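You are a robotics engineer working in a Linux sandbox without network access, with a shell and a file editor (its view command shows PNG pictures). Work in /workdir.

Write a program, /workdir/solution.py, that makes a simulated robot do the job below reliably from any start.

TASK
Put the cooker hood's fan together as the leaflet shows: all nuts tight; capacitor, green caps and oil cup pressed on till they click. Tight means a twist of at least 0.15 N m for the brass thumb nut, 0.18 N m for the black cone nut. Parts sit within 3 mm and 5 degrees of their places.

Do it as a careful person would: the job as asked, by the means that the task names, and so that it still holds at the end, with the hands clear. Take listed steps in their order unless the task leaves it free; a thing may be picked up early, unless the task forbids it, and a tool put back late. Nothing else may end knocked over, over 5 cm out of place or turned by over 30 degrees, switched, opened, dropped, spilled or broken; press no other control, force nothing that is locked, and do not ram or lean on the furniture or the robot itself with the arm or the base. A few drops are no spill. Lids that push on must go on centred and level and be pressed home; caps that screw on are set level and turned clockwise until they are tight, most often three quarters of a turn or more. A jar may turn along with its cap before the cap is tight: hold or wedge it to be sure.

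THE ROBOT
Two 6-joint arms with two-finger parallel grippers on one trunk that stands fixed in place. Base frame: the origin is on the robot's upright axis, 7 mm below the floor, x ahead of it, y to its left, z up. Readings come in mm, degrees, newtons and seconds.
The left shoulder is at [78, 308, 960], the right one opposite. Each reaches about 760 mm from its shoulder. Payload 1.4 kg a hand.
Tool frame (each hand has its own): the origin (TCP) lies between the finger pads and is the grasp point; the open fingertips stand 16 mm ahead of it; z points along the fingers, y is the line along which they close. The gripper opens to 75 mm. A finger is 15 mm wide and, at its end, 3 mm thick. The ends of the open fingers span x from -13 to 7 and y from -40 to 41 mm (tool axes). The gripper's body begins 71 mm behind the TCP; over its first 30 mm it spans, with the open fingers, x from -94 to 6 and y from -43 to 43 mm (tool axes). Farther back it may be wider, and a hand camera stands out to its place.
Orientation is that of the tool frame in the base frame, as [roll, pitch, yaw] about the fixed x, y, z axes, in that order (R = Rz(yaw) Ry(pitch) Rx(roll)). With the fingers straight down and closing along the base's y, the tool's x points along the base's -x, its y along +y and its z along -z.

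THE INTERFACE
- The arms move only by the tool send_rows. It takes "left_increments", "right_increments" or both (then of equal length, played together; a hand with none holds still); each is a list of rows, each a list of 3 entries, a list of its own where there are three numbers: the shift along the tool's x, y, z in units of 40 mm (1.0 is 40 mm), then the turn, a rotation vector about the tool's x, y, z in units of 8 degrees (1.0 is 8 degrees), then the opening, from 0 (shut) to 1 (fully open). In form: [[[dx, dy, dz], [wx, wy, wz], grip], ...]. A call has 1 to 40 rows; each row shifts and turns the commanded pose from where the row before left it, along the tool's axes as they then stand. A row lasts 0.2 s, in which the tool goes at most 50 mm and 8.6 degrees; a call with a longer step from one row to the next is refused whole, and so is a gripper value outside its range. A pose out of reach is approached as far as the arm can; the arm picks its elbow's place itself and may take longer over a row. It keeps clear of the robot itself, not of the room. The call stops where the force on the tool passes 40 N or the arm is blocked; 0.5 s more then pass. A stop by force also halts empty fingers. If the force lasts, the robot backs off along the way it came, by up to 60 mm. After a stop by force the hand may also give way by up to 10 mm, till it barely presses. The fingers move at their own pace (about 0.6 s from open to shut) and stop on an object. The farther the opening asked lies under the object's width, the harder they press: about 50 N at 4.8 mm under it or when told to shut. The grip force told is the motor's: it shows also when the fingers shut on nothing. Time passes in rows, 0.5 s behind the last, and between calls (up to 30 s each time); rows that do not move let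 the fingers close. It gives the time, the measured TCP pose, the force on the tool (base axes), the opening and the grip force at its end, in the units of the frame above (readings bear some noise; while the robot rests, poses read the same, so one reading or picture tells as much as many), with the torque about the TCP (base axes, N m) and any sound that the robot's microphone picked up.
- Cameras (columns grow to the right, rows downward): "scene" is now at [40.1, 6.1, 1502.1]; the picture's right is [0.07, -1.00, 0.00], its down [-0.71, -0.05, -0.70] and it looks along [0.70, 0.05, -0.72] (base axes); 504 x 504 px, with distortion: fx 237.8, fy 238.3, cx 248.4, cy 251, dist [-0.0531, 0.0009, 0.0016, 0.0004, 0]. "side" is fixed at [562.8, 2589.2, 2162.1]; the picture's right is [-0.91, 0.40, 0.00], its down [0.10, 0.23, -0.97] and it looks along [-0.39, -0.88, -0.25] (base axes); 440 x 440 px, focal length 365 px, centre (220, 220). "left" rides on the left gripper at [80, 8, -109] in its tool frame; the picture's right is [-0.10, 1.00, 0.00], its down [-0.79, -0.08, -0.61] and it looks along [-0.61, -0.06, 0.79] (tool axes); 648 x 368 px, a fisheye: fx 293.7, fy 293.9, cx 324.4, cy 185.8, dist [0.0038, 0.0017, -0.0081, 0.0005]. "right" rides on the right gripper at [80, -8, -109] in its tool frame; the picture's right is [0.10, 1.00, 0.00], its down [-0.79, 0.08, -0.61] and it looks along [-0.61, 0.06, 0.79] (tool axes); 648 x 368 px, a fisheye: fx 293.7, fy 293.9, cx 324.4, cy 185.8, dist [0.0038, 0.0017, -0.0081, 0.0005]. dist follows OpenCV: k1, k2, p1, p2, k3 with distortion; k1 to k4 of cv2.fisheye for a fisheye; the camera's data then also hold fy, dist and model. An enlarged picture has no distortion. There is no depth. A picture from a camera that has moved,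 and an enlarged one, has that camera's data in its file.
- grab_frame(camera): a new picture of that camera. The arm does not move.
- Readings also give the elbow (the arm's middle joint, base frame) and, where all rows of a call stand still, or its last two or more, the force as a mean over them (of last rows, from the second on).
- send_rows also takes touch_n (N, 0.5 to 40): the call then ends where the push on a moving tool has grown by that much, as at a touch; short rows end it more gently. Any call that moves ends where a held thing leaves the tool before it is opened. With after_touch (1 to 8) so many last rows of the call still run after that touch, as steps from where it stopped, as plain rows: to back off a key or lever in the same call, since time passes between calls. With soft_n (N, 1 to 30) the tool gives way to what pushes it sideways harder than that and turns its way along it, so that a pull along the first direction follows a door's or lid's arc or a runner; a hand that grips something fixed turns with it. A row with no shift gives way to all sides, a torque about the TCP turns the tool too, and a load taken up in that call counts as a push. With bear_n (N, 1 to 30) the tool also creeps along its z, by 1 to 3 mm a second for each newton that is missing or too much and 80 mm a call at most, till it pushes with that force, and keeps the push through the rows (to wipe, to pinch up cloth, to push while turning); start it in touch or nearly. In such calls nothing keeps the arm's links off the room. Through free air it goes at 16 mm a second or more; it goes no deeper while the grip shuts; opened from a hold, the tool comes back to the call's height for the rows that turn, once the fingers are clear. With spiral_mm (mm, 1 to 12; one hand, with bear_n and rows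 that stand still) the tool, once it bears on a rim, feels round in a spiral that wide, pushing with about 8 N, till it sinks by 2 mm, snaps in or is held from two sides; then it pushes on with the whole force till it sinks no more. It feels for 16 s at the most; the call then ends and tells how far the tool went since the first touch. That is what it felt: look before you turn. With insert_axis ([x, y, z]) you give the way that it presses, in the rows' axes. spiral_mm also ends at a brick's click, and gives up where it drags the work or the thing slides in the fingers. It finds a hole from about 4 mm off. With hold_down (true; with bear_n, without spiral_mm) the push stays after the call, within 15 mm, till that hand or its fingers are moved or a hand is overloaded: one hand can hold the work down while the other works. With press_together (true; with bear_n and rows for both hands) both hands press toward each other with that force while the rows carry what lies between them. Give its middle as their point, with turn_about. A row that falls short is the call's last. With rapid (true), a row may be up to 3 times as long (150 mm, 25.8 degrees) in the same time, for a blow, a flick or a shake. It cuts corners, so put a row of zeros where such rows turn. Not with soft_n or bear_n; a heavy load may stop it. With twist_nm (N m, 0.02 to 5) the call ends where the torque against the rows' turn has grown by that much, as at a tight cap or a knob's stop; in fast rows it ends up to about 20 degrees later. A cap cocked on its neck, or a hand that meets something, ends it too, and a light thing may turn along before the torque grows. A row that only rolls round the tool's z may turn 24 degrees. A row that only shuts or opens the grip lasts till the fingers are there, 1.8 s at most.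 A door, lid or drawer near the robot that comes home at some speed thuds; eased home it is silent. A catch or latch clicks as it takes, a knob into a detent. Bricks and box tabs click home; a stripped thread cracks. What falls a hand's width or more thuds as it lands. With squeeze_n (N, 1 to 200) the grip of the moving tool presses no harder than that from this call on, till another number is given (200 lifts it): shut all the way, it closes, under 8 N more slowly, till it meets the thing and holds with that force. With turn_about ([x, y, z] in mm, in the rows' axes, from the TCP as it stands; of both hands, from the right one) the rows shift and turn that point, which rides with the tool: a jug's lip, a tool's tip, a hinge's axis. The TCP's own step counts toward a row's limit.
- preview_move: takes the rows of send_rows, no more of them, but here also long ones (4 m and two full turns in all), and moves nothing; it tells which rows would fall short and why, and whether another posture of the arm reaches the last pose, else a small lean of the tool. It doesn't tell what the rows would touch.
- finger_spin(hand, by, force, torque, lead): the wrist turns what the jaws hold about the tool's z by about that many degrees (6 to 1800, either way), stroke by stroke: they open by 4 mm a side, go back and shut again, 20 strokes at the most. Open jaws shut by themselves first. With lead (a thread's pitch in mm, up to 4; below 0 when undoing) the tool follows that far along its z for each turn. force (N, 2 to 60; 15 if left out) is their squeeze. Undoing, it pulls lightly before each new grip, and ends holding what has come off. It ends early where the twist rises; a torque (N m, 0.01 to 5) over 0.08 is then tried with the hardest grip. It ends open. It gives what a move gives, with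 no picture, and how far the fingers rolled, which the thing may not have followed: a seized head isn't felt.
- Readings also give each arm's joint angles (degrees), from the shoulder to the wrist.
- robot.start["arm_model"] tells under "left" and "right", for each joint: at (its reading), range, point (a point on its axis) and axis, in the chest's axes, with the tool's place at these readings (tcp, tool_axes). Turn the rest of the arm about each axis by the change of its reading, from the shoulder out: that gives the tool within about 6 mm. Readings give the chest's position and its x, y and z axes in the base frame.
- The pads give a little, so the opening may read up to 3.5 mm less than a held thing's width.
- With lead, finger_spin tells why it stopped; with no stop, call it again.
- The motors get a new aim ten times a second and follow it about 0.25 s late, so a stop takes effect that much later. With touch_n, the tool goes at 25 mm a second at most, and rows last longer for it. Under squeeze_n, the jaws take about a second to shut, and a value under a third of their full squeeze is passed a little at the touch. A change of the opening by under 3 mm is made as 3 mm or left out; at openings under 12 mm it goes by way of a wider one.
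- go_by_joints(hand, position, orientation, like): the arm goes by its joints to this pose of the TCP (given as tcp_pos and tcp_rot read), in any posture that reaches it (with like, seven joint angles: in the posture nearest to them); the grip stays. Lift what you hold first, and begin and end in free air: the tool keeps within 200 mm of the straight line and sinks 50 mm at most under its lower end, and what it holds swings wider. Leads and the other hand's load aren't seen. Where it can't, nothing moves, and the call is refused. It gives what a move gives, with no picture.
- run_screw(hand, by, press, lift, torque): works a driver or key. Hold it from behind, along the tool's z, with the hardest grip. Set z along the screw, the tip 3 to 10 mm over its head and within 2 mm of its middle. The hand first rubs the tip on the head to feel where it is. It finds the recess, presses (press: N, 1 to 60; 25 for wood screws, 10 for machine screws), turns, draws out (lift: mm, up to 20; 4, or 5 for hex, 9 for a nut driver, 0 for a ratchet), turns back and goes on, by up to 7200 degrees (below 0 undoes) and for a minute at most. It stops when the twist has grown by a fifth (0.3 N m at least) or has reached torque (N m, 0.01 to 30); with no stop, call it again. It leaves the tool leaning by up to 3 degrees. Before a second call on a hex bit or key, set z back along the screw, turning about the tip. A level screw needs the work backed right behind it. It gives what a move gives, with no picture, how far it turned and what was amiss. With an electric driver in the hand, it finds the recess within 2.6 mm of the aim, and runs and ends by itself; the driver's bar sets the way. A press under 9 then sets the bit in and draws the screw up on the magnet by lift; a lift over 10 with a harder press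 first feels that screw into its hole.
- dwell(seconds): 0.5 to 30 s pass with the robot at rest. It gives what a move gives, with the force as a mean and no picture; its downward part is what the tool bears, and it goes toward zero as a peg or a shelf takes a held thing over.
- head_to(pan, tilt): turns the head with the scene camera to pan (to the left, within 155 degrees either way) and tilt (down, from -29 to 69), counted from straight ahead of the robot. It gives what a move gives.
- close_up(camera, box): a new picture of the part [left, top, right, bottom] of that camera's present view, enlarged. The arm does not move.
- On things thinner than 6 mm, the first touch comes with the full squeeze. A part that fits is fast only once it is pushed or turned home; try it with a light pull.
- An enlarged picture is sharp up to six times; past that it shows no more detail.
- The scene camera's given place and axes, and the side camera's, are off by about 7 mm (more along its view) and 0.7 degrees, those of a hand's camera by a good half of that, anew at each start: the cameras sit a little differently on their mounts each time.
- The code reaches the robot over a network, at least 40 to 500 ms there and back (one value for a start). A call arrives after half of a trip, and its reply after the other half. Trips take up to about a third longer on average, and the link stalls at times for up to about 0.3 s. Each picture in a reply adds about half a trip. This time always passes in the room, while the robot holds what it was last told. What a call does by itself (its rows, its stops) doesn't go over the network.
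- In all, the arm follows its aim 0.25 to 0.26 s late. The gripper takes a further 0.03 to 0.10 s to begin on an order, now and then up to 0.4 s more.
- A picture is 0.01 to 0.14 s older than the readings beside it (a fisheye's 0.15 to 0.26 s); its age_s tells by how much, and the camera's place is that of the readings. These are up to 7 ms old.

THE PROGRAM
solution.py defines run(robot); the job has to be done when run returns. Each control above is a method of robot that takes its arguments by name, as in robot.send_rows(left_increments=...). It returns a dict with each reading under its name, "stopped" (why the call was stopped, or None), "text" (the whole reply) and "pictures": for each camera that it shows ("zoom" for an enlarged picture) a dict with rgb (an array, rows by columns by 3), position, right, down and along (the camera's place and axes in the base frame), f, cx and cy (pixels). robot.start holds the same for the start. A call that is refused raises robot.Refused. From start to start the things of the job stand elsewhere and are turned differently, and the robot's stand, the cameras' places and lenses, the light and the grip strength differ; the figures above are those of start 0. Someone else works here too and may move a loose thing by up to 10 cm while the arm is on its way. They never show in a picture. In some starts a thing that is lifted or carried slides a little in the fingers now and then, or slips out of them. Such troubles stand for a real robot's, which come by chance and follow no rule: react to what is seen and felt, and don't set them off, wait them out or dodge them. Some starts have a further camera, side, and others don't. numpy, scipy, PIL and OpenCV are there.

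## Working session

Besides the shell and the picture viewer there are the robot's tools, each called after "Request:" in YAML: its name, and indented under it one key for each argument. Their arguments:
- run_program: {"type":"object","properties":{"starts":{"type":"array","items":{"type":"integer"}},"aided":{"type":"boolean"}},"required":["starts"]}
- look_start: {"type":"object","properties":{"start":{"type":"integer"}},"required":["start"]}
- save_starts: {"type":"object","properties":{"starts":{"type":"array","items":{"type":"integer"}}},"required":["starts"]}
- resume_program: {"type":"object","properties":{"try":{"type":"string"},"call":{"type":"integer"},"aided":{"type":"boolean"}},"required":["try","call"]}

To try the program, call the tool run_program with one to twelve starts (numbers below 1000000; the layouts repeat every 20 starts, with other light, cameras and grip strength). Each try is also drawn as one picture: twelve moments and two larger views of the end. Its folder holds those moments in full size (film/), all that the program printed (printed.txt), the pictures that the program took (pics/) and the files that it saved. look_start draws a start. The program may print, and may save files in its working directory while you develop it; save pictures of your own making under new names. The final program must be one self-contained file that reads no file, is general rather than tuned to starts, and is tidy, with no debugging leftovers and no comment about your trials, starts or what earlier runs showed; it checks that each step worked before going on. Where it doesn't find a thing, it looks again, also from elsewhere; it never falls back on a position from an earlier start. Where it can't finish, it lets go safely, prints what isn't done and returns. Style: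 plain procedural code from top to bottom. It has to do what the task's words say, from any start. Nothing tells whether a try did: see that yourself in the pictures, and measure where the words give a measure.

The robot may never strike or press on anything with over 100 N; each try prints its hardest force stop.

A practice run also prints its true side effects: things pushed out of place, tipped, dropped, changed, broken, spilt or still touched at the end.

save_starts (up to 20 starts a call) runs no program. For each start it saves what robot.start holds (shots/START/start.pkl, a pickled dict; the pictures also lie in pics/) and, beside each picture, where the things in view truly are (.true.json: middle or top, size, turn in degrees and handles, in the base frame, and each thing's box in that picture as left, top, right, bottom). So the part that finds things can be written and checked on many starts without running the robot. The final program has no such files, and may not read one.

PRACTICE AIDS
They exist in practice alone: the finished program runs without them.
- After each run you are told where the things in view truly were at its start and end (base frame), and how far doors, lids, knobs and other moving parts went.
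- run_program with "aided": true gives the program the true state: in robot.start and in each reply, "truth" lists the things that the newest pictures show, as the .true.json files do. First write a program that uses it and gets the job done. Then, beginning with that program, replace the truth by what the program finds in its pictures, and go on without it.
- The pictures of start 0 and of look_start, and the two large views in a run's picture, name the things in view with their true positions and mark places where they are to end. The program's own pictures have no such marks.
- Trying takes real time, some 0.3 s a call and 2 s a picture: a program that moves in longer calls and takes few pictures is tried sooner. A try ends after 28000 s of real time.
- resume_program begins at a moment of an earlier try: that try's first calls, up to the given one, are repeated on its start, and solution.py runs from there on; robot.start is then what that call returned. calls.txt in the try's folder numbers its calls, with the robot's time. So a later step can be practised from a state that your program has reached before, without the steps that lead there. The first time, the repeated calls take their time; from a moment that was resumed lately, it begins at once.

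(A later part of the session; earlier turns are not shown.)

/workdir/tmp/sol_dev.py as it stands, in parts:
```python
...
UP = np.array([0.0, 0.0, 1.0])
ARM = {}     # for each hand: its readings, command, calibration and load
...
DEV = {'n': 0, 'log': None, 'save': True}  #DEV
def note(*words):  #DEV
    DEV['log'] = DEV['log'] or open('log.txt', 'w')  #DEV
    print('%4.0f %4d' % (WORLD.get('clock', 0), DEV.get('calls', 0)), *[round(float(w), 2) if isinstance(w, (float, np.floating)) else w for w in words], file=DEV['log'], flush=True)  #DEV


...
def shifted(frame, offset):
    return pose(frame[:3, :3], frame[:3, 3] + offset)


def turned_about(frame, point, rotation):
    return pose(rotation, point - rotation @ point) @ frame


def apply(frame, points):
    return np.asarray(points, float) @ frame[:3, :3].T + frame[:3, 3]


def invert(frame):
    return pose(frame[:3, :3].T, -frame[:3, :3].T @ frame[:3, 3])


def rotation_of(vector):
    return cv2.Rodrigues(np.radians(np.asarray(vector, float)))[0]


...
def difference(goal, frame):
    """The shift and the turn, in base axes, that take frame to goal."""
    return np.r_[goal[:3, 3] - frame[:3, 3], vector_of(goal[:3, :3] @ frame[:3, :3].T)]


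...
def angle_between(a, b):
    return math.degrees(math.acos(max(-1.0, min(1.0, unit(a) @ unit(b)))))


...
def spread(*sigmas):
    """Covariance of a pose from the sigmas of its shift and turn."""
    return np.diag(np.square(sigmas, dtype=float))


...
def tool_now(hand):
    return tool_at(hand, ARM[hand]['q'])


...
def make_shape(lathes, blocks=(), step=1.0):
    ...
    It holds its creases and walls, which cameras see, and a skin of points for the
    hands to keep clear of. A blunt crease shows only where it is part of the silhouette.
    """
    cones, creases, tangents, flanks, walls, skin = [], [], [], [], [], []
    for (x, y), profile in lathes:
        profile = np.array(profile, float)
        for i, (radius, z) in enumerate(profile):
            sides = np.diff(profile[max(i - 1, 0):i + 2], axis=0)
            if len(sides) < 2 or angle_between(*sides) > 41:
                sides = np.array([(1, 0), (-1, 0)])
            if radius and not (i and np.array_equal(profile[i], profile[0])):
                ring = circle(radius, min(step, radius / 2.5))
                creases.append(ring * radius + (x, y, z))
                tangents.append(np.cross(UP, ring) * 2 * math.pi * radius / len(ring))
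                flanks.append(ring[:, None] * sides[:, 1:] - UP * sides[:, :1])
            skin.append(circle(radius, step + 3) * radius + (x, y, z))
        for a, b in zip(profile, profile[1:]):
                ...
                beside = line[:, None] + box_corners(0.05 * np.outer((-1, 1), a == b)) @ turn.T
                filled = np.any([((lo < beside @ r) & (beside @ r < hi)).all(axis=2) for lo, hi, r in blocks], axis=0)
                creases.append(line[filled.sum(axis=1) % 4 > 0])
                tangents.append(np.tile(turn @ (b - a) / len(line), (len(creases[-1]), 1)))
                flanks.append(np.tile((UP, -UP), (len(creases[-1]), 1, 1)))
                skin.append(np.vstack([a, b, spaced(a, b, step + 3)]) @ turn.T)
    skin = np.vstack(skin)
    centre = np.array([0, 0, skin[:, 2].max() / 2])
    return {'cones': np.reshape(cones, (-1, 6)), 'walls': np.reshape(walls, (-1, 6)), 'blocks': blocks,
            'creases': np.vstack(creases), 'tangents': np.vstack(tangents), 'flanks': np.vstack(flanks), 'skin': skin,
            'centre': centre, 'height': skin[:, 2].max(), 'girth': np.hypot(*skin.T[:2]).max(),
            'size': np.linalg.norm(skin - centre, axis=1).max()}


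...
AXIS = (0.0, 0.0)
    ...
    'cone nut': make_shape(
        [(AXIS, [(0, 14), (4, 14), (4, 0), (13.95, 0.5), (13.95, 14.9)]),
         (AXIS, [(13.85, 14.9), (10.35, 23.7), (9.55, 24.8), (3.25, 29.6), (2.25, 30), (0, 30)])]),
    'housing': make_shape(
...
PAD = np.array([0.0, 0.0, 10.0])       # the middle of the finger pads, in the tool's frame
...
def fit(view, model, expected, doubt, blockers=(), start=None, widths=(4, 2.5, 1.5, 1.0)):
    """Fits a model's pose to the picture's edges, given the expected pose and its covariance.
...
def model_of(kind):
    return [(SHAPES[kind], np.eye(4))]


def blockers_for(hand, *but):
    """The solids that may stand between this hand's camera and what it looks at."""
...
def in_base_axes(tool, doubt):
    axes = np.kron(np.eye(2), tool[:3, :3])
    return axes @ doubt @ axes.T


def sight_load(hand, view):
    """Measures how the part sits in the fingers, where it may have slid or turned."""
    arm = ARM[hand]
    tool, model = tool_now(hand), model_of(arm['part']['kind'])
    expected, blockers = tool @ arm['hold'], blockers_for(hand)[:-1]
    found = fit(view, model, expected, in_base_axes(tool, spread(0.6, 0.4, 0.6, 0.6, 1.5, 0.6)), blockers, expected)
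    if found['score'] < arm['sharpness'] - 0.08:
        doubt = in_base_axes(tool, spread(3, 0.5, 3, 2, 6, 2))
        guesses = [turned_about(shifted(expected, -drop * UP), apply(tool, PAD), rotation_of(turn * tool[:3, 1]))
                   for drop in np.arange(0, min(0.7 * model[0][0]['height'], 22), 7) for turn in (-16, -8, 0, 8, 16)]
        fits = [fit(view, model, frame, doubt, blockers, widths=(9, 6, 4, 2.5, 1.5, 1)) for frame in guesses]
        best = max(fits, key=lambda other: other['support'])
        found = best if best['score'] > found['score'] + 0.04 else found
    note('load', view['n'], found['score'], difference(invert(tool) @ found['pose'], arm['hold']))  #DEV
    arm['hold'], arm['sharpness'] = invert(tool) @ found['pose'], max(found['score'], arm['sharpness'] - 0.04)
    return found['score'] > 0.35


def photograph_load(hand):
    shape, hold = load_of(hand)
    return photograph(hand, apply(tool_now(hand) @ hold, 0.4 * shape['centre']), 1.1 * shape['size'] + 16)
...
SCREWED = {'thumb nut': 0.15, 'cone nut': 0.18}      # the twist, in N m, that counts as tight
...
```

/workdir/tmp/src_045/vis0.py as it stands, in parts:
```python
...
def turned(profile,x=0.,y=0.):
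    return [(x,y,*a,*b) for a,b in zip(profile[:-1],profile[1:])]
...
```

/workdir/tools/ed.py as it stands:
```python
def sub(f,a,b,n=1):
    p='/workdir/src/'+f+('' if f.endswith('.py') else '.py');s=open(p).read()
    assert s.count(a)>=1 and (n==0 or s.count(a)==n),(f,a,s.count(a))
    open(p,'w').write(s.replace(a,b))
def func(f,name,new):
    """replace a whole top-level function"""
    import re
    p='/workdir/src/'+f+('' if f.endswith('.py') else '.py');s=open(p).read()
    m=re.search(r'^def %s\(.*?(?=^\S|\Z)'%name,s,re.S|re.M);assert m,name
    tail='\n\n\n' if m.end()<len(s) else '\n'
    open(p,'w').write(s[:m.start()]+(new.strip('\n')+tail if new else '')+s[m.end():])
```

```bash
cd /workdir && cat src/m8c_screw.py src/m9_run.py src/m3_arm.py
```

```text
# ------------------------------------------------------------------ screwing

def turning_pose(part, height, azimuth, tilt):
    return over(pose(np.eye(3), part['goal'][:3, 3]), height) @ grasp_pose(part['kind'], (azimuth, tilt, 0))


def strokes_on(part, hand, tilt, points, least):
    """The runs of falling azimuths through which a hand can turn a nut at this tilt, each after its worth."""
    run, roll = [], 0
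    for azimuth in range(720, 0, -8):
        tools = [turning_pose(part, STEPS[part['kind']][1] + extra, azimuth, tilt) for extra in (0, 8, 25)]
        if posture_cost(hand, tools, GRIPS[part['kind']][0] + 12, points, least) is None:
            run = []
            continue
        last, roll = roll, joints_for(hand, tools[0])[5]
        run = run * int(abs(roll - last) < 30) + [azimuth]
        if len(run) > 2:
            yield 8 * len(run) - 3 * abs(tilt - 15) * min(1, len(run) / 20), hand, tilt, run


def widest_stroke(part):
    """The hand, the tilt and the azimuths of the longest clockwise stroke on a nut, with less room if need be."""
    points, strokes = obstacles(part, near=middle_of(part) + 60 * UP), []
    points = points[points[:, 2] > WORLD['table'] + STEPS[part['kind']][1] + 2]
    for least in (6, 4, 2.5):
        for hand, tilt in itertools.product(SIDE, range(3, 43, 3)):
            strokes += strokes_on(part, hand, tilt, points, least)
        if strokes and len(max(strokes)[3]) > 7:
            break
    if not strokes:
        raise RuntimeError('no hand can turn the %s' % part['kind'])
    return max(strokes)[1:]


def sweep(hand, tools, opening):
    """Works the jaws, then takes the tool through these poses; tells whether nothing stopped it."""
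    arm = ARM[hand]
    wait, arm['opening'] = [arm['aim']] * (0 if opening == arm['opening'] else 2), opening
    corners = [q for q in (joints_for(hand, tool, -5) for tool in tools) if q is not None]
    path = paced(hand, [arm['q']] + corners, 40)
    aims = leading_aims(hand, path)
    return send(hand, wait + aims + [aims[-1], at_rest(hand, path[-1])], squeeze_n=200)


def firm_twists(kind, twists, share=1.2):
    """Which of these readings pass that of the freely running nut by this share of the twist that is asked for."""
    return np.array(twists) - min(np.median(twists), 0.1) > share * SCREWED[kind]


def turn_nut(hand, part, tools, twists, step):
    """Grips a nut and turns it through these poses, reading its twist at each step; returns how far it got."""
    arm, kind, reached = ARM[hand], part['kind'], 0
    while reached < len(tools) - 1 and firm_twists(kind, twists).sum() < 2:
        ahead = tools[reached + 1:][:1 if firm_twists(kind, twists, 0.7)[-3:].any() else step]
        if not sweep(hand, ahead, 0) or arm['width'] < GRIPS[kind][0] - 4:
            return min(range(len(tools)), key=lambda i: abs(difference(tools[i], tool_now(hand))[5]))
        reached += len(ahead)
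        twists.append(arm['torque'][2])
    return reached


def screw_down(part):
    """Turns a nut clockwise, stroke by stroke, till it is down and has twice taken more than the twist asked for."""
    kind = part['kind']
    width, home = GRIPS[kind][0], STEPS[kind][1]
    hand, tilt, azimuths = widest_stroke(part)
    note('STROKE', hand, tilt, azimuths[0], azimuths[-1])  #DEV
    height, allowance, twists, tight = part['seat'][2, 3], np.zeros(3), [0.05, 0.05], False
    ARM[hand]['opening'] = width + 12
    above = joints_for(hand, turning_pose(part, height + 20, azimuths[0], tilt), -5)
    if not (travel(hand, above) and measure_seat(hand, part)):
        return False
    glide(hand, turning_pose(part, height, azimuths[0], tilt), 8)
    turns = (azimuths[0] - azimuths[-1]) / 360
    for stroke in range(int(13 / turns)):
        firm = firm_twists(kind, twists)
        if stroke % 3 == 0 or firm.any():
            if not sight_seat(hand, part, 1):
                break
            height = max(part['seat'][2, 3], home)
            tight = firm.sum() >= 2 and is_home(part)
            if tight:
                break
            if not (is_home(part) and firm[-4:].any()):
                twists = list(np.array(twists)[~firm])
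        tools = [turning_pose(part, max(height + (azimuth - azimuths[0]) / 360, home), azimuth, tilt)
                 for azimuth in azimuths]
        trim(hand, tools[0], 1.8)
        count = len(twists)  #DEV
        reached = turn_nut(hand, part, tools, twists, 3 if height - turns < home + 1.5 else len(tools))
        note('TURN', stroke, height, ARM[hand]['width'], reached, np.array(twists[count:]), WORLD['stop'])  #DEV
        height = max(height - turns * reached / len(tools), home)
        back = [turning_pose(part, height, azimuth, tilt) for azimuth in azimuths[:max(reached, 1)][::-1]]
        sweep(hand, [shifted(tool, allowance * i / len(back)) for i, tool in enumerate(back, 1)], width + 12)
        allowance = np.clip(allowance + 0.6 * difference(back[-1], tool_now(hand))[:3], -5, 5)
    rise(hand, 25)
    return tight
# ---------------------------------------------------------------------- run

def wake(robot):
    """Sets up the records and takes both arms to their resting place."""
    WORLD.clear()
    WORLD.update(robot=robot, plate={'kind': 'plate'}, parts=[], mats=[], walls=np.zeros((0, 3)),
                 clicked=False, surprise=None, slack=0, random=np.random.default_rng(1))
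    for hand in SIDE:
        ARM[hand] = {'calibration': CALIBRATION_GUESS, 'stiction': np.full((2, 6), 0.5), 'opening': 75, 'part': None}
    take_readings(robot.start)
    for hand in SIDE:
        reset_command(hand)
        if DEV.get('resume'): continue  #DEV
        swing_to(hand, np.r_[ARM[hand]['q'][0], HOME[1:]])
        swing_to(hand, HOME)


def next_loose(kind):
    """A loose part of this kind. If none is known, or if a big part has gone, it is looked for from other sides."""
    for roll in (15, -15, 0, None):
        lacking = [big for big in BIG_KINDS if not loose(big) + fitted(big)] + [kind] * (not loose(kind))
        if not lacking:
            break
        if roll is None:
            raise RuntimeError('the %s was not found' % lacking[0])
        take_stock(survey(roll))
    return min(loose(kind), key=lambda part: (part.get('tries', 0) // 4, middle_of(part)[0]))


def fetch_and_put_on(kind, place):
    """Gets a part of this kind onto its place, standing it upright first if need be."""
    home = home_of(kind, place)
    for attempt in range(12):
        review()
        part = next_loose(kind)
        part['tries'] = part.get('tries', 0) + 1
        WORLD['slack'] = 0.4 * max(0, attempt - 4)
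        if not inspect(part):
            continue
        level_plate()
        ways = {hand: placings(hand, kind, home) for hand in SIDE}
        ease = {hand: min(ways[hand].values(), default=(999,))[0] for hand in SIDE}
        part['pose'] = levelled(part)
        plan = best_transfer(part, part['pose'], ways)
        note('PLAN', kind, plan, ease, time.process_time())  #DEV
        limit = min(ease.values()) + 45 + 12 * attempt
        if plan is None or plan[0] > limit:
            if regrasp(part, sorted(SIDE, key=ease.get), lambda at: (best_transfer(part, at, ways) or (999,))[0] < limit):
                continue
        if plan is None:
            make_room_for(part)
            continue
        _, hand, grasp, yaw = plan
        if pick(hand, part, grasp):
            if put_on(hand, home @ pose(rot_z(yaw))):
                return hand, part, grasp
            put_aside(hand, grasp)
            if search_for_plate(hand):
                bring_plate()
    raise RuntimeError('the %s could not be put on' % kind)


def refit(hand, part, grasp):
    """Takes hold of a part that does not sit right, to press it again or to put it on anew."""
    only_press = part['kind'] in CLICKING and (WORLD['clicked'] or is_centred(part))
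    part.update(pose=WORLD['plate']['pose'] @ part.pop('seat'), refits=part.get('refits', 0) + 1)
    if only_press and take_hold(hand, part, grasp):
        leave_on(hand, part['goal'])
    elif pick(hand, part, grasp):
        put_on(hand, part['goal'])
    put_aside(hand, grasp)


def secure(hand, part, grasp):
    """Checks a part that was put on, and sees to it that it is home and fast; tells whether it is."""
    kind = part['kind']
    for attempt in range(3):
        if 'seat' not in part or not measure_seat(hand, part):
            break
        if kind in SCREWED and is_centred(part):
            if screw_down(part):
                return True
            hand = widest_stroke(part)[0]
        elif is_home(part) and (WORLD['clicked'] or kind not in CLICKING or attempt == 2):
            return True
        else:
            refit(hand, part, grasp)
    return False


def clear_for_housing():
    """Moves away the parts that the hands could hardly get at with the housing on the plate."""
    housing = {'kind': 'housing', 'seat': home_of('housing', AXIS)}

    def is_shut_in(part):
        frame = levelled(part)
        WORLD['parts'].append(housing)
        count = sum(len(picks(hand, part, frame, tilts_near(frame), *loose('housing'))) for hand in SIDE)
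        WORLD['parts'].pop()
        note('shut in?', part['kind'], count)  #DEV
        return count < 6

    for _ in range(6):
        near = [part for part in loose() if part['kind'] != 'housing'
                and length((middle_of(part) - middle_of(housing))[:2]) < 240]
        part = next(filter(is_shut_in, near), None)
        if part is None or not move_away(part):
            break


def mount(kind, place):
    """One step of the leaflet."""
    if kind == 'housing':
        clear_for_housing()
    for _ in range(4):
        hand, part, grasp = fetch_and_put_on(kind, place)
        if secure(hand, part, grasp):
            part.update(home=True, seat=shifted(part['goal'], (part['seat'] - part['goal'])[:3, 3] * (0.8, 0.8, 0)))
            return
        note('NOT SECURED', kind)  #DEV
        search_for_plate(hand)
        if 'seat' in part:
            look_again(hand, part)
    raise RuntimeError('the %s does not sit as it should' % kind)


def get_ready():
    calibrate()
    views = survey(0)
    map_table(views)
    take_stock(views)
    for kind, (count, *_) in LOOKS.items():
        if len(loose(kind)) < count:
            take_stock(survey(15))
            break
    save_state('stock')  #DEV
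    bring_plate()
    save_state('plate')  #DEV


def run(robot):
    to_do = [(kind, place) for kind, (places, _, _) in STEPS.items() for place in places]
    wake(robot)
    try:
        get_ready()
        while to_do:
            note('==== STEP', 17 - len(to_do), to_do[0][0])  #DEV
            mount(*to_do[0])
            save_state(str(17 - len(to_do)))  #DEV
            to_do.pop(0)
        print('The fan is put together.')
    except (RuntimeError, robot.Refused) as trouble:
        note(traceback.format_exc())  #DEV
        print('Stopped, as %s. Not done: %s.' % (trouble, ', '.join(kind for kind, _ in to_do)))
    for hand in SIDE:
        if ARM[hand]['part']:
            set_down(hand, ARM[hand]['part']['pose'])
    if 'table' in WORLD:
        park()
# -------------------------------------------------------------- arm control

STIFFNESS = np.array([80.0, 80, 80, 10, 10, 10])      # N m for each radian
REST_BIAS = np.array([0, -0.2, -0.3, 0, 0, 0])
PAD = np.array([0.0, 0.0, 10.0])       # the middle of the finger pads, in the tool's frame
GEAR_GIVE = np.array([0.17, 0.04, 0, 0.03, 0.14, 0.11])


def take_readings(reply):
    WORLD['clock'] = reply['clock']  #DEV
    DEV['calls'] = DEV.get('calls', -1) + 1  #DEV
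    for hand, arm in ARM.items():
        q = np.delete(np.array(reply[hand + '_joint angles']), 2)
        lever = jacobian(hand, q, (0, 0, 0))[:3]
        miss = reply[hand + '_tcp_pos'] - forward(hand, q)[:3, 3]
        store_joints(hand, q + np.linalg.solve(lever.T @ lever + 3 * np.eye(6), lever.T @ miss))
        arm['read'] = reply[hand + '_tcp_pos'], reply[hand + '_tcp_rot']
        arm['width'] = reply[hand + '_width']
        arm['force'] = np.array(reply[hand + '_contact_force'])
        arm['torque'] = np.array(reply[hand + '_wrist_torque'])


def drag(hand, q):
    """By how much each joint trails its command while it slides."""
    return np.array([0.42, 0.4 + 1.2 * abs(weight_on(q)[1]), 1.15, 1.3, 1.0, 0.9]) + 0.2 * np.abs(load_sag(hand, q))


def store_joints(hand, q):
    """Keeps the joint angles, less what the gears give under the present command."""
    arm = ARM[hand]
    strain = arm.setdefault('aim', q) - q - REST_BIAS
    arm['q'] = q - GEAR_GIVE * np.clip(strain / drag(hand, q), -1, 1)


def reset_command(hand):
    """Sets the command anew to the pose that was last read, so that it is known again."""
    arm = ARM[hand]
    position, (roll, pitch, yaw) = arm['read']
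    arm['command'] = pose(rot_z(yaw) @ rot_y(pitch) @ rot_x(roll), position)
    aim = inverse(hand, arm['command'])
    arm['aim'] = arm['q'] if aim is None else aim
    with contextlib.suppress(WORLD['robot'].Refused):
        take_readings(WORLD['robot'].go_by_joints(hand=hand, position=list(position), orientation=[roll, pitch, yaw]))
        return  #DEV
    note('REFUSED go_by_joints')  #DEV


def row_to(hand, aim):
    """The row that takes the command to these joint angles, in steps that the robot resolves."""
    arm, shift, turn = ARM[hand], np.zeros(3), np.zeros(3)
    if not np.array_equal(aim, arm['aim']):
        step = np.linalg.inv(arm['command']) @ forward(hand, aim)
        shift, turn = step[:3, 3].round(1), vector_of(step[:3, :3]).round(2)
    arm['aim'], arm['command'] = aim, arm['command'] @ pose(rotation_of(turn), shift)
    return [(shift / 40).tolist(), (turn / 8).tolist(), float(arm['opening']) / 75]


def send(hand, aims, **options):
    """Plays joint commands as rows, and tells whether they all ran."""
    arm, rows = ARM[hand], []
    for aim in aims:
        step = difference(forward(hand, aim), forward(hand, arm['aim']))
        pieces = 1 + int(max(length(step[:3]) / 46, length(step[3:]) / 8.3))
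        rows += [row_to(hand, between) for between in np.linspace(arm['aim'], aim, pieces + 1)[1:]]
    for first in range(0, len(rows), 40):
        reply = WORLD['robot'].send_rows(**{hand + '_increments': rows[first:first + 40]}, **options)
        take_readings(reply)
        WORLD['clicked'] |= 'click' in reply['text'] or 'snap' in reply['text']
        WORLD['stop'] = reply['stopped'] or ''  #DEV
        odd = [l for l in reply['text'].split('\n') if not l.startswith(('left_', 'right_', 'chest', 'head', 'clock', 'right joints', 'left joints'))]  #DEV
        if odd: note('REPLY', hand, odd)  #DEV
        if reply['stopped'] or 'out of reach' in reply['text']:
            reset_command(hand)
            return False
    return True


def lean(hand, q, force, point=None):
    """The extra command with which a point of the tool, by default its load's foot, pushes with this force."""
    if point is None:
        point = ARM[hand]['hold'][:3, 3] if ARM[hand]['part'] else PAD
    return jacobian(hand, q, point)[:3].T @ force * math.degrees(1) ** 2 / 1000 / STIFFNESS


def sag_per_newton(hand, q):
    return lean(hand, q, UP, apply(ARM[hand]['hold'], SHAPES[ARM[hand]['part']['kind']]['centre']))


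def load_sag(hand, q):
    part = ARM[hand]['part']
    return part['weight'] * sag_per_newton(hand, q) if part and 'weight' in part else 0


def at_rest(hand, q):
    """The command that holds the joints, and the load, at q without pulling them either way."""
    return q + REST_BIAS + load_sag(hand, q)


def leading_aims(hand, path):
    """Commands that run ahead of a joint path by just what friction takes."""
    q = ARM[hand]['q']
    way = np.clip((ARM[hand]['aim'] - at_rest(hand, q)) / drag(hand, q), -1, 1)
    aims = []
    for last, q in zip([q] + list(path), path):
        way = np.clip(way + (q - last) / 0.3, -1, 1)
        aims.append(at_rest(hand, q) + way * drag(hand, q))
    return aims


def follow(hand, path):
    aims = leading_aims(hand, path)
    done = send(hand, aims + [aims[-1], at_rest(hand, path[-1])])  #DEV
    if ARM[hand]['part'] and 'weight' in ARM[hand]['part']: note('residual', path[-1] - ARM[hand]['q'], sag_per_newton(hand, path[-1]))  #DEV
    return done  #DEV
    return send(hand, aims + [aims[-1], at_rest(hand, path[-1])])


def paced(hand, corners, speed):
    """Rows along joint-space corners, of at most speed mm and 7.8 degrees each, easing in and out."""
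    dense = [corners[0]] + [q for a, b in zip(corners, corners[1:]) for q in np.linspace(a, b, 9)[1:]]
    frames = [forward(hand, q) for q in dense]
    steps = [difference(b, a) for a, b in zip(frames, frames[1:])]
    times = np.cumsum([0] + [max(length(s[:3]) / speed, length(s[3:]) / 7.8, 1e-6) for s in steps])
    count = math.ceil(times[-1] + 2)
    rates = np.minimum(np.minimum(np.arange(1, count + 1) / 2, np.arange(count, 0, -1) / 3.3 - 0.12), 1)
    moments = np.cumsum(rates) / rates.sum() * times[-1]
    return list(np.array([np.interp(moments, times, column) for column in np.array(dense).T]).T)


def straight(hand, start, goal):
    """Joint angles along a straight line, as far as the arm reaches."""
    step = difference(goal, start)
    count = 1 + int(max(length(step[:3]) / 12, length(step[3:]) / 5))
    frames = [pose(rotation_of(step[3:] * t) @ start[:3, :3], start[:3, 3] + step[:3] * t)
              for t in np.linspace(0, 1, count + 1)[1:]]
    return list(itertools.takewhile(lambda q: q is not None, (joints_for(hand, f, -2.5) for f in frames)))


def glide(hand, goal, speed=12):
    """Moves the tool along a straight line."""
    corners = straight(hand, tool_now(hand), goal)
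    return bool(corners) and follow(hand, paced(hand, [ARM[hand]['q']] + corners, speed))


def bear_along(hand, goal, force, speed):
    """Moves the tool along a straight line while it pushes with a force."""
    path = paced(hand, [ARM[hand]['q']] + straight(hand, tool_now(hand), goal), speed)
    return send(hand, [aim + lean(hand, q, force) for q, aim in zip(path, leading_aims(hand, path))])


def push(hand, *forces):
    """Lets the held part, or the fingertips, push with these forces in turn."""
    arm = ARM[hand]
    aims = [arm['aim']]
    for force in forces:
        strain = lean(hand, arm['q'], force)
        sliding = np.clip(strain, -1, 1) * (1 if force[2] < -1 else np.array([0, 0, 0, 1, 1, 1]))
        aim = at_rest(hand, arm['q']) + strain + sliding * drag(hand, arm['q'])
        aims += list(np.linspace(aims[-1], aim, 4)[1:]) + [aim]
    return send(hand, aims[1:])


def nudge(hand, step):
    """Shifts sticking joints by fractions of a degree, with one short kick. Slew and elbow keep their command."""
    arm = ARM[hand]
    before = arm['q']
    anchor = np.clip(arm['aim'] - at_rest(hand, before), -1, 1) * (1, 0, 1, 0, 0, 0)
    if np.abs(step).max() > 1:
        aims = leading_aims(hand, [before + step * t for t in (0.5, 0.85, 1, 1)])
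        send(hand, [np.where(step, aim, at_rest(hand, before) + anchor) for aim in aims + [at_rest(hand, before + step)]])
        return
    way = np.sign(step) * (np.abs(step) > 0.04)
    which = (way > 0).astype(int), np.arange(6)
    kick = way * (drag(hand, before) + arm['stiction'][which] + 2.1 * np.abs(step))
    send(hand, [at_rest(hand, before) + anchor + kick, at_rest(hand, before + step) + anchor])
    short = way * (before + step - arm['q'])
    note('nudge', step, arm['q'] - before)  #DEV
    arm['stiction'][which] = np.clip(arm['stiction'][which] + np.clip(0.8 * short, -0.25, 0.25), -0.8, 2)


def correction(hand, error, point, yaw_lever=0.0):
    """The step of the shoulder and the wrist joints that removes a small error."""
    weights = np.array([1, 1, 1, 0, 0, math.radians(yaw_lever)])
    joints = [1, 3, 4, 5] if yaw_lever else [1, 3, 4]
    lever = jacobian(hand, ARM[hand]['q'], point)[:, joints] * weights[:, None]
    step = np.zeros(6)
    step[joints] = np.linalg.solve(lever.T @ lever + 0.02 * np.eye(len(joints)), lever.T @ (weights * error))
    return step


def is_near(hand, goal, within):
    return length((goal - tool_now(hand))[:3, 3]) < within


def trim(hand, goal, within=1.2, tries=4):
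    """Brings the TCP the last millimetres to its goal."""
    for _ in range(tries):
        if is_near(hand, goal, within):
            break
        nudge(hand, np.clip(correction(hand, difference(goal, tool_now(hand)), (0, 0, 0)), -2, 2))


def set_jaws(hand, opening, squeeze=200):
    ARM[hand]['opening'] = min(75, opening)
    send(hand, [ARM[hand]['aim']] * (2 if squeeze == 200 else 4), squeeze_n=squeeze)


def relax(hand):
    send(hand, [at_rest(hand, ARM[hand]['q'])])
```

```bash
cd /workdir && cat tools/u53.py; echo ------; cat tools/u40.py; echo ------; cat tools/ed.py; echo -----; cat tools/dev.py; echo ----; cat tools/build.py; echo; cat tmp/dv.py
```

```text
from dev import *
out=pickle.load(open('/workdir/tmp/ends2.pkl','rb'))
load_state(out[0][0],'stock')
ims=[]
def measure(view,kind,frame,bore):
    eye=apply(invert(frame),view['camera'][:3,3])
    z=12*(eye[2]>6)
    ring=circle(10,1)
    radii=bore+np.arange(-1,3.01,0.1)
    px=project(view,apply(frame,ring[:,None]*radii[:,None]+z*UP)).astype(np.float32)
    im=np.log(cv2.remap(cv2.GaussianBlur(view['rgb'].mean(axis=2),(0,0),1),px,None,cv2.INTER_LINEAR)+8)
    ok=is_free(view,px).all(axis=1)
    d=im[ok][:,14:18].mean(1)-im[ok][:,25:31].mean(1)
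    e=im[ok][:,34:38].mean(1)-im[ok][:,25:31].mean(1)
    return np.abs(d).mean(),np.abs(e).mean(),ok.mean(),abs(unit(eye-z*UP)[2]),z
for run,kind,n,f in out:
    v=load_view(run,n); bore=3.5 if kind[0]=='r' else 4.4
    m=measure(v,kind,f['pose'],bore)
    g=np.arange(-7,7,0.125);x,y=np.meshgrid(g,g)
    px=project(v,apply(f['pose'],np.dstack([x,y,x*0+m[4]]))).astype(np.float32)
    im=cv2.remap(v['rgb'].mean(axis=2),px,None,cv2.INTER_LINEAR);im=np.uint8(np.clip(128+160*np.log((im+8)/(np.median(im)+8)),0,255))
    im=cv2.cvtColor(im,8);cv2.putText(im,'%s %d %s%d'%(run[-3:],n,kind[0],tilt_of(f['pose'])),(1,10),0,0.38,(0,255,255),1);cv2.putText(im,'%.3f %.3f %.1f'%(m[0],m[1],m[3]),(1,108),0,0.38,(0,255,255),1)
    ims.append((m[0] if m[0]==m[0] else 9,tilt_of(f['pose']),im))
ims.sort(key=lambda a:(a[1]<45,-a[0]));ims=[i[2] for i in ims][:75]
while len(ims)%15:ims.append(ims[0]*0)
cv2.imwrite('/workdir/tmp/m.jpg',np.vstack([np.hstack(ims[i:i+15]) for i in range(0,len(ims),15)]),[1,92])
------
from dev import *
import re
def own_share(view, kind, frame, blockers):
    shape=SHAPES[kind]; eye=view['camera'][:3,3]
    pts=apply(frame, shape['centre']+0.8*(shape['skin']-shape['centre']))
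    for s,at in blockers: pts=pts[~hidden_by(s,at,pts,eye)]
    px=project(view,pts); px=px[is_free(view,px)]
    if not len(px): return (0,0,0)
    c,r=(px/2).astype(int).T
    own=likeness(view,LOOKS[kind][1])[r,c]
    g=np.max([likeness(view,n)[r,c] for n in ('wood','yellow','orange')],axis=0)
    return own.mean(), (own>g).mean(), g.mean()
out=[]
for run in sys.argv[1:]:
    state='stock'
    for l in open('/workdir/runs/%s/log.txt'%run):
        m=re.search(r'STATE (\S+)',l)
        if m and not m[1].startswith('held'): state=m[1]
        m=re.search(r' inspect (.*) (left|right) (\d+) ([\d.]+) ([\d.]+)',l)
        if not m or os.environ.get('K',m[1])!=m[1]: continue
        kind,hand,n,score=m[1],m[2],int(m[3]),float(m[4])
        load_state(run,state); v=load_view(run,n)
        mid=back_project(v,np.array(v['rgb'].shape[1::-1])/2,WORLD['table']+8+SHAPES[kind]['centre'][2]*(0.55 if kind=='capacitor' else 1))
        same=[p for p in loose(kind)]
        near=[p for p in same if length(middle_of(p)-mid)<25+SHAPES[kind]['size']/2]
        if near: mid=middle_of(min(near,key=lambda p:length(middle_of(p)-mid)))
        bl=blockers_for(hand,*same)
        f=locate(v,kind,mid,5,bl)
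        print(run[-3:],kind.replace(' ','_'),n,score,'%.2f'%f['score'],'%.0f'%tilt_of(f['pose']),*['%.2f'%x for x in own_share(v,kind,f['pose'],bl)],flush=True)
------
def sub(f,a,b,n=1):
    p='/workdir/src/'+f+('' if f.endswith('.py') else '.py');s=open(p).read()
    assert s.count(a)>=1 and (n==0 or s.count(a)==n),(f,a,s.count(a))
    open(p,'w').write(s.replace(a,b))
def func(f,name,new):
    """replace a whole top-level function"""
    import re
    p='/workdir/src/'+f+('' if f.endswith('.py') else '.py');s=open(p).read()
    m=re.search(r'^def %s\(.*?(?=^\S|\Z)'%name,s,re.S|re.M);assert m,name
    tail='\n\n\n' if m.end()<len(s) else '\n'
    open(p,'w').write(s[:m.start()]+(new.strip('\n')+tail if new else '')+s[m.end():])
-----
"""from dev import *  -> all of the program's modules + helpers to load runs"""
import sys,os,glob,pickle,json
sys.path.insert(0,'/workdir/tools')
from build import source
from mont import mont
open('/workdir/tmp/sol_dev.py','w').write(source())
exec(compile(source(),'/workdir/tmp/sol_dev.py','exec'),globals())
DEV['save']=False; DEV['log']=sys.stdout
def load_view(run,n):
    v=pickle.load(open('/workdir/runs/%s/view%03d.pkl'%(run,n),'rb'))
    v['rgb']=cv2.imdecode(v['rgb'],1); v['free']=free_pixels(v,v['tool'],v['width']); return v
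def load_state(run,name):
    a,w,c,*_=pickle.load(open('/workdir/runs/%s/state_%s.pkl'%(run,name),'rb'))
    ARM.clear();ARM.update(a);WORLD.clear();WORLD.update(w);DEV['calls']=c
def recalibrated(v):
    v['tool']=tool_at(v['hand'],v['q']);v['camera']=v['tool']@camera_mount(v['hand'],ARM[v['hand']]['calibration']);v['free']=free_pixels(v,v['tool'],v['width']);return v
NAMES={'fan back plate':'plate','fan motor':'motor','rubber mount':'rubber mount','white shaft spacer':'spacer','fan impeller':'impeller','fan housing':'housing','grease guard':'grease guard','brass thumb nut':'thumb nut','black cone nut':'cone nut','green push cap':'green cap','black capacitor':'capacitor','brown oil cup':'oil cup'}
def truth(s):
    """true things of start s in the program's own frame: kind, centre, tilt, size"""
    L={}
    for f in glob.glob('/workdir/shots/%d/pics/*.true.json'%s):
        for t in json.load(open(f))['things']:L[t['name'],tuple(t['centre'])]=t
    p=[t for t in L.values() if t['name']=='fan back plate'][0]
    G=WORLD['plate']['pose']@invert(pose(rot_z(p['yaw']),[*p['centre'][:2],p['foot_top_z'][0]]))
    return [(NAMES.get(t['name'],t['name']),apply(G,t['centre']),t['tilt'],t['size']) for t in L.values()]
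----
"""build.py [final] [extra files...]: concatenates src/m*.py into solution.py"""
import sys,glob,re
def source(final=False,extra=()):
    s='\n\n'.join(open(f).read() for f in sorted(glob.glob('/workdir/src/m*.py'))+list(extra))
    if final:
        s='\n'.join(l for l in s.split('\n') if not l.rstrip().endswith('#DEV'));s=re.sub(r'\n{4,}','\n\n\n',s).rstrip()+'\n'
    return s
if __name__=='__main__':
    a=sys.argv[1:];s=source('final' in a,[f for f in a if f!='final']);compile(s,'solution.py','exec');open('/workdir/solution.py','w').write(s);print(s.count('\n'),'lines')

def save_state(name):
    note('STATE',name,'cpu',time.process_time())
    pickle.dump((ARM,{k:v for k,v in WORLD.items() if k!='robot'},DEV['calls'],DEV['n']),open('state_%s.pkl'%name,'wb'))
def resume(robot,run,name):
    a,w,c,n=pickle.load(open('/workdir/runs/%s/state_%s.pkl'%(run,name),'rb'));ARM.update(a);WORLD.update(w);WORLD['robot']=robot;DEV['calls']=0;DEV['n']=n
def stages(first,last):
    todo=[(k,pl) for k,(places,_,_) in STEPS.items() for pl in places]
    for i in range(first,last+1):
        note('==== STEP',i,todo[i][0]);mount(*todo[i]);save_state(str(i))
def guarded(f):
    try:f()
    except Exception:_note(traceback.format_exc());print('FAILED',traceback.format_exc()[-150:])
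_note=note
def note(*w):
    _note(*w)
    if w and w[0]=='==== STEP':DEV['step_at']=DEV['calls']
    if DEV.get('calls',0)-DEV.get('step_at',100)>DEV.get('limit',450) or DEV.get('calls',0)>2400:raise Exception('dev limit')
_run=run
def run(robot):guarded(lambda:_run(robot))
```

```bash
cd /workdir/tools && cat > /tmp/e.py <<'EOF'
from ed import *
sub('m2_shapes','angle_between(*sides) > 41','angle_between(*sides) > 35')
sub('m2_shapes',"""'blocks': blocks,
            'creases': np.vstack(creases), 'tangents': np.vstack(tangents), 'flanks': np.vstack(flanks), 'skin': skin,
            'centre': centre,""","""'blocks': blocks,
            'creases': np.vstack(creases), 'tangents': np.vstack(tangents), 'flanks': np.vstack(flanks),
            'skin': skin, 'centre': centre,""")
sub('m2_shapes',"""        [(AXIS, [(0, 14), (4, 14), (4, 0), (13.95, 0.5), (13.95, 14.9)]),
         (AXIS, [(13.85, 14.9), (10.35, 23.7), (9.55, 24.8), (3.25, 29.6), (2.25, 30), (0, 30)])]),""",
"""        [(AXIS, [(0, 14), (4, 14), (4, 0), (13.95, 0.3), (13.95, 14.6), (10.1, 24.3), (2.3, 30), (0, 30)])]),""")
func('m8_handle','sight_load','''
def sight_load(hand, view):
    """Measures how the part sits in the fingers, where it may have slid or turned."""
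    arm = ARM[hand]
    tool, model = tool_now(hand), model_of(arm['part']['kind'])
    expected, blockers = tool @ arm['hold'], blockers_for(hand)[:-1]
    pivot = 0.5 if arm['part']['kind'] in SCREWED else 1.5
    found = fit(view, model, expected, in_base_axes(tool, spread(0.6, 0.4, 0.6, 0.6, pivot, 0.6)), blockers, expected)
    if found['score'] < arm['sharpness'] - 0.08:
        doubt = in_base_axes(tool, spread(3, 0.5, 3, 2, 4 * pivot, 2))
        fits = []
        for drop, turn in itertools.product(np.arange(0, min(0.7 * model[0][0]['height'], 22), 7), (-16, -8, 0, 8, 16)):
            guess = turned_about(shifted(expected, -drop * UP), apply(tool, PAD), rotation_of(turn * tool[:3, 1]))
            other = fit(view, model, guess, doubt, blockers, widths=(9, 6, 4, 2.5, 1.5, 1))
            fits.append((other['support'] * (0.92 if turn else 1), other))
        best = max(fits, key=lambda item: item[0])[1]
        found = best if best['score'] > found['score'] + 0.1 else found
    note('load', view['n'], found['score'], difference(invert(tool) @ found['pose'], arm['hold']))  #DEV
    arm['hold'], arm['sharpness'] = invert(tool) @ found['pose'], max(found['score'], arm['sharpness'] - 0.04)
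''')
EOF
PYTHONPATH=.:$PYTHONPATH python3 /tmp/e.py; grep -n "sight_load" ../src/m*.py; cd /workdir/tools; K='cone nut' python3 u40.py $(ls ../runs | grep ^045_) 
```

```text
../src/m8_handle.py:129:def sight_load(hand, view):
../src/m8_handle.py:227:            sight_load(hand, view)
../src/m8_handle.py:307:    sight_load(hand, photograph_load(hand))
../src/m8b_seat.py:106:    sight_load(hand, view)
142 cone_nut 247 0.53 0.64 0 0.55 0.92 0.00
146 cone_nut 218 0.64 0.68 0 0.47 0.94 0.00
146 cone_nut 324 0.36 0.59 90 0.24 1.00 0.00
146 cone_nut 329 0.29 0.23 90 0.03 1.00 0.00
148 cone_nut 285 0.62 0.66 0 0.44 0.91 0.00
151 cone_nut 255 0.73 0.73 2 0.56 0.98 0.00
152 cone_nut 260 0.62 0.63 1 0.58 1.00 0.00
153 cone_nut 262 0.69 0.71 2 0.54 1.00 0.00
155 cone_nut 279 0.64 0.71 3 0.64 1.00 0.00
155 cone_nut 293 0.0 0.00 0 0.00 0.00 0.00
157 cone_nut 259 0.67 0.69 1 0.52 0.96 0.00
158 cone_nut 247 0.6 0.61 0 0.50 1.00 0.00
```

```bash
cd /workdir; for r in $(ls runs | grep -E '^04[45]_'); do echo "== $r"; grep -E 'LANDED (thumb|cone)' runs/$r/log.txt | cut -c1-150; done
```

```text
== 044_start122
 868   35 LANDED thumb nut 174 [ 0.96  0.2   1.75  1.26 -4.59  0.01] [0.14 0.46 2.7 ] [ 4.3 -2.3  7.4]
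1214  183 LANDED thumb nut 197 [0.17 0.14 3.12 0.98 0.56 0.01] [0.11 0.17 3.2 ] [ 1.4 -1.1  4.7]
1525  301 LANDED thumb nut 219 [ 0.09  0.49  3.3  -0.18  0.5   0.  ] [-0.19  0.33  3.46] [-0.3 -0.6  5.4]
1994  533 LANDED cone nut 268 [ 0.72  0.59  1.22  0.47 -0.34 -0.  ] [ 0.17 -0.13  1.61] [0.3 0.1 5.9]
== 045_start142
 679  456 LANDED thumb nut 151 [ 0.62  0.18  2.91 -0.17  1.07  0.  ] [0.   0.17 3.57] [-2.1  0.4  4. ]
 979  578 LANDED thumb nut 174 [ 0.85 -0.01  2.56  0.05  0.93 -0.  ] [0.06 0.22 3.52] [0.4 0.  4.8]
1328  727 LANDED thumb nut 207 [ 0.91  0.08  3.72 -0.26 -0.26  0.  ] [ 0.42 -0.42  3.82] [-1.7  2.8  4. ]
1731  939 LANDED cone nut 257 [ 0.44  0.48  1.13  0.35 -0.45 -0.  ] [ 0.03 -0.03  1.44] [-0.2 -0.8  4.6]
== 045_start145
== 045_start146
 615  378 LANDED thumb nut 138 [ 0.78 -0.03  2.64 -0.06  1.22  0.  ] [0.   0.03 3.47] [-3.4  2.   3.4]
 884  471 LANDED thumb nut 159 [ 0.31 -0.05  3.2   0.97  0.89  0.01] [0.03 0.06 3.53] [0.3 0.2 3.6]
1166  574 LANDED thumb nut 180 [ 0.08 -1.06  2.29  1.15  0.28 -0.01] [ 0.2  -0.02  3.36] [-0.6  0.7  2.5]
1600  783 LANDED cone nut 230 [-4.55 -4.61 -0.17 -3.24  3.64  0.  ] [-2.99 -3.06 -2.05] [-0.1 -0.6  5.3]
1633  813 LANDED cone nut 237 [-1.7  -2.3   0.25  4.33 -4.04 -0.02] [-0.14 -0.75 -1.96] [2.  2.2 4.6]
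1647  825 LANDED cone nut 242 [-2.99 -3.52  0.58  2.65 -4.94  0.01] [-1.43 -1.97 -1.68] [1.  0.5 4.1]
1668  841 LANDED cone nut 247 [ 1.37  1.5   8.7  -2.16  3.33 -0.  ] [-0.09  0.09 10.58] [-0.8 -1.1  4.1]
== 045_start147
== 045_start148
 925  549 LANDED thumb nut 191 [-0.25 -0.23  3.06  2.06  0.52 -0.01] [-0.26 -0.02  3.3 ] [-1.6  1.1  4.2]
1214  649 LANDED thumb nut 213 [-0.4   0.17  3.12 -0.04  1.88  0.01] [-0.02  0.2   2.59] [-2.4  1.   3.7]
1532  772 LANDED thumb nut 236 [ 0.26  0.05  3.07  0.59  0.78 -0.  ] [0.07 0.14 3.24] [1.5 0.2 3.2]
2018 1021 LANDED cone nut 297 [ 1.59  0.35  1.04  0.34 -0.48  0.  ] [ 0.88 -0.53  1.53] [ 2.  -0.8  4.4]
== 045_start151
 626  414 LANDED thumb nut 145 [ 0.22 -0.34  3.4   0.12  0.51  0.  ] [-0.09 -0.21  3.61] [-0.9  0.4  4.5]
1255  725 LANDED thumb nut 194 [ 1.82 -1.96  3.64 -2.43 -2.41  0.  ] [ 0.5  -0.2   3.98] [0.4 0.8 3.5]
1547  836 LANDED thumb nut 216 [ 0.16  0.27  3.78  0.72 -0.13 -0.01] [ 0.12 -0.02  3.61] [-2.1  0.9  3.8]
1945 1026 LANDED cone nut 265 [-0.11  0.09  0.85 -0.71  1.17  0.  ] [-0.1   0.1   0.84] [-2.1 -1.6  4.6]
1960 1042 LANDED cone nut 272 [-0.02  0.08  0.78 -0.66  0.99  0.  ] [-0.05  0.05  0.82] [-2.3 -3.1  3.3]
1990 1073 LANDED cone nut 280 [ 0.    0.13  0.7  -0.69  1.07  0.  ] [-0.06  0.07  0.79] [-3.5 -3.1  3. ]
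2016 1098 LANDED cone nut 287 [-0.07  0.04  0.84 -0.76  0.96  0.  ] [-0.06  0.06  0.82] [-2.8 -0.4  2.6]
2022 1105 LANDED cone nut 292 [-0.05  0.07  0.81 -0.74  0.89  0.  ] [-0.06  0.06  0.83] [ 0.  -0.8  6.8]
2040 1124 LANDED cone nut 298 [-0.03  0.08  0.8  -0.76  0.95  0.  ] [-0.06  0.05  0.83] [-6.3 -4.5  2.3]
== 045_start152
 802  483 LANDED thumb nut 180 [-0.27 -0.62  3.19  1.37  0.69  0.  ] [-0.42 -0.48  3.45] [0.7 0.5 3.2]
1099  595 LANDED thumb nut 203 [ 0.54 -0.25  2.78 -0.63  0.82 -0.  ] [ 0.13 -0.39  3.25] [1.3 0.  4.1]
1346  674 LANDED thumb nut 222 [-0.13 -0.2   3.2   0.02  1.05  0.  ] [-0.04 -0.22  3.11] [-1.7  1.   3.7]
1748  848 LANDED cone nut 269 [ 0.52  0.03  1.09 -2.17  2.1   0.  ] [ 0.35 -0.23  1.24] [-1.2 -2.9  5. ]
== 045_start153
 935  487 LANDED thumb nut 176 [ 0.21 -0.56  3.26  0.22  0.84  0.  ] [-0.18 -0.39  3.56] [1.1 0.2 5.2]
1309  628 LANDED thumb nut 200 [ 0.43 -0.94  2.63  0.62  0.55  0.  ] [-0.3  -0.35  3.65] [0.1 0.4 4.2]
1633  742 LANDED thumb nut 223 [ 0.01 -0.69  3.38  1.23  0.85 -0.  ] [-0.32 -0.23  3.9 ] [0.2 1.9 4.4]
2063  922 LANDED cone nut 271 [-0.73 -0.15  1.87 -0.17  0.48 -0.  ] [-0.12  0.2   1.11] [-2.8 -1.2  2. ]
== 045_start155
 794  493 LANDED thumb nut 171 [-0.94  0.25  2.65 -0.53 -1.58 -0.  ] [0.02 0.1  1.22] [0.5 0.3 0.6]
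1065  592 LANDED thumb nut 193 [ 0.68 -0.35  2.22  0.8   0.81 -0.  ] [-0.01 -0.03  3.07] [-0.9  0.3  4. ]
1375  713 LANDED thumb nut 222 [ 0.85  0.51  1.99 -0.11  0.88  0.01] [-0.06  0.15  3.13] [ 0.1 -0.4  4.2]
1866  979 LANDED cone nut 289 [ 1.13  1.4   1.02  0.49 -0.47 -0.  ] [ 0.18 -0.11  1.76] [0.4 1.4 4.6]
== 045_start156
1082  616 LANDED thumb nut 194 [-0.4   1.2   4.57  1.91 -1.12  0.02] [-0.63  0.14  3.25] [-0.3  0.   1.1]
1440  746 LANDED thumb nut 221 [ 0.21 -0.58  2.43  0.34  1.14 -0.01] [-0.12 -0.08  3.03] [-0.8  0.3  3.4]
1848  907 LANDED thumb nut 248 [ 0.09 -0.46  2.34 -0.36  1.12 -0.01] [-0.16 -0.33  2.68] [ 1.1 -1.1  2.9]
== 045_start157
 648  403 LANDED thumb nut 142 [-0.1  -0.46  3.53  0.28  0.7   0.  ] [-0.2  -0.41  3.6 ] [-1.7  3.1  5.7]
1078  601 LANDED thumb nut 168 [ 0.06 -0.45  3.53  1.61 -0.06  0.01] [-0.16 -0.1   4.  ] [-3.8  1.7  2.8]
1552  813 LANDED thumb nut 217 [ 0.16 -0.36  3.66 -0.62  0.23 -0.01] [ 0.12 -0.37  3.67] [0.4 0.1 3.7]
2008 1043 LANDED cone nut 268 [-0.39  0.1   2.34  2.52 -1.96 -0.02] [-0.25  0.24  2.11] [ 0.2 -0.3  4.2]
== 045_start158
 675  450 LANDED thumb nut 161 [0.85 0.05 2.09 0.14 1.05 0.  ] [0.03 0.19 3.1 ] [-0.7  0.4  4.3]
 946  550 LANDED thumb nut 183 [ 0.65 -0.26  2.29  0.42  0.84  0.  ] [0.01 0.02 3.09] [-0.9  0.5  3. ]
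1222  652 LANDED thumb nut 206 [ 0.7   0.5   2.41 -1.23  0.13 -0.01] [-0.08  0.19  3.37] [-0.5  1.2  4.4]
1649  855 LANDED cone nut 256 [ 0.27  0.33  1.78  0.18 -4.76 -0.  ] [0.05 0.36 1.97] [-0.1  0.3  0.5]
```

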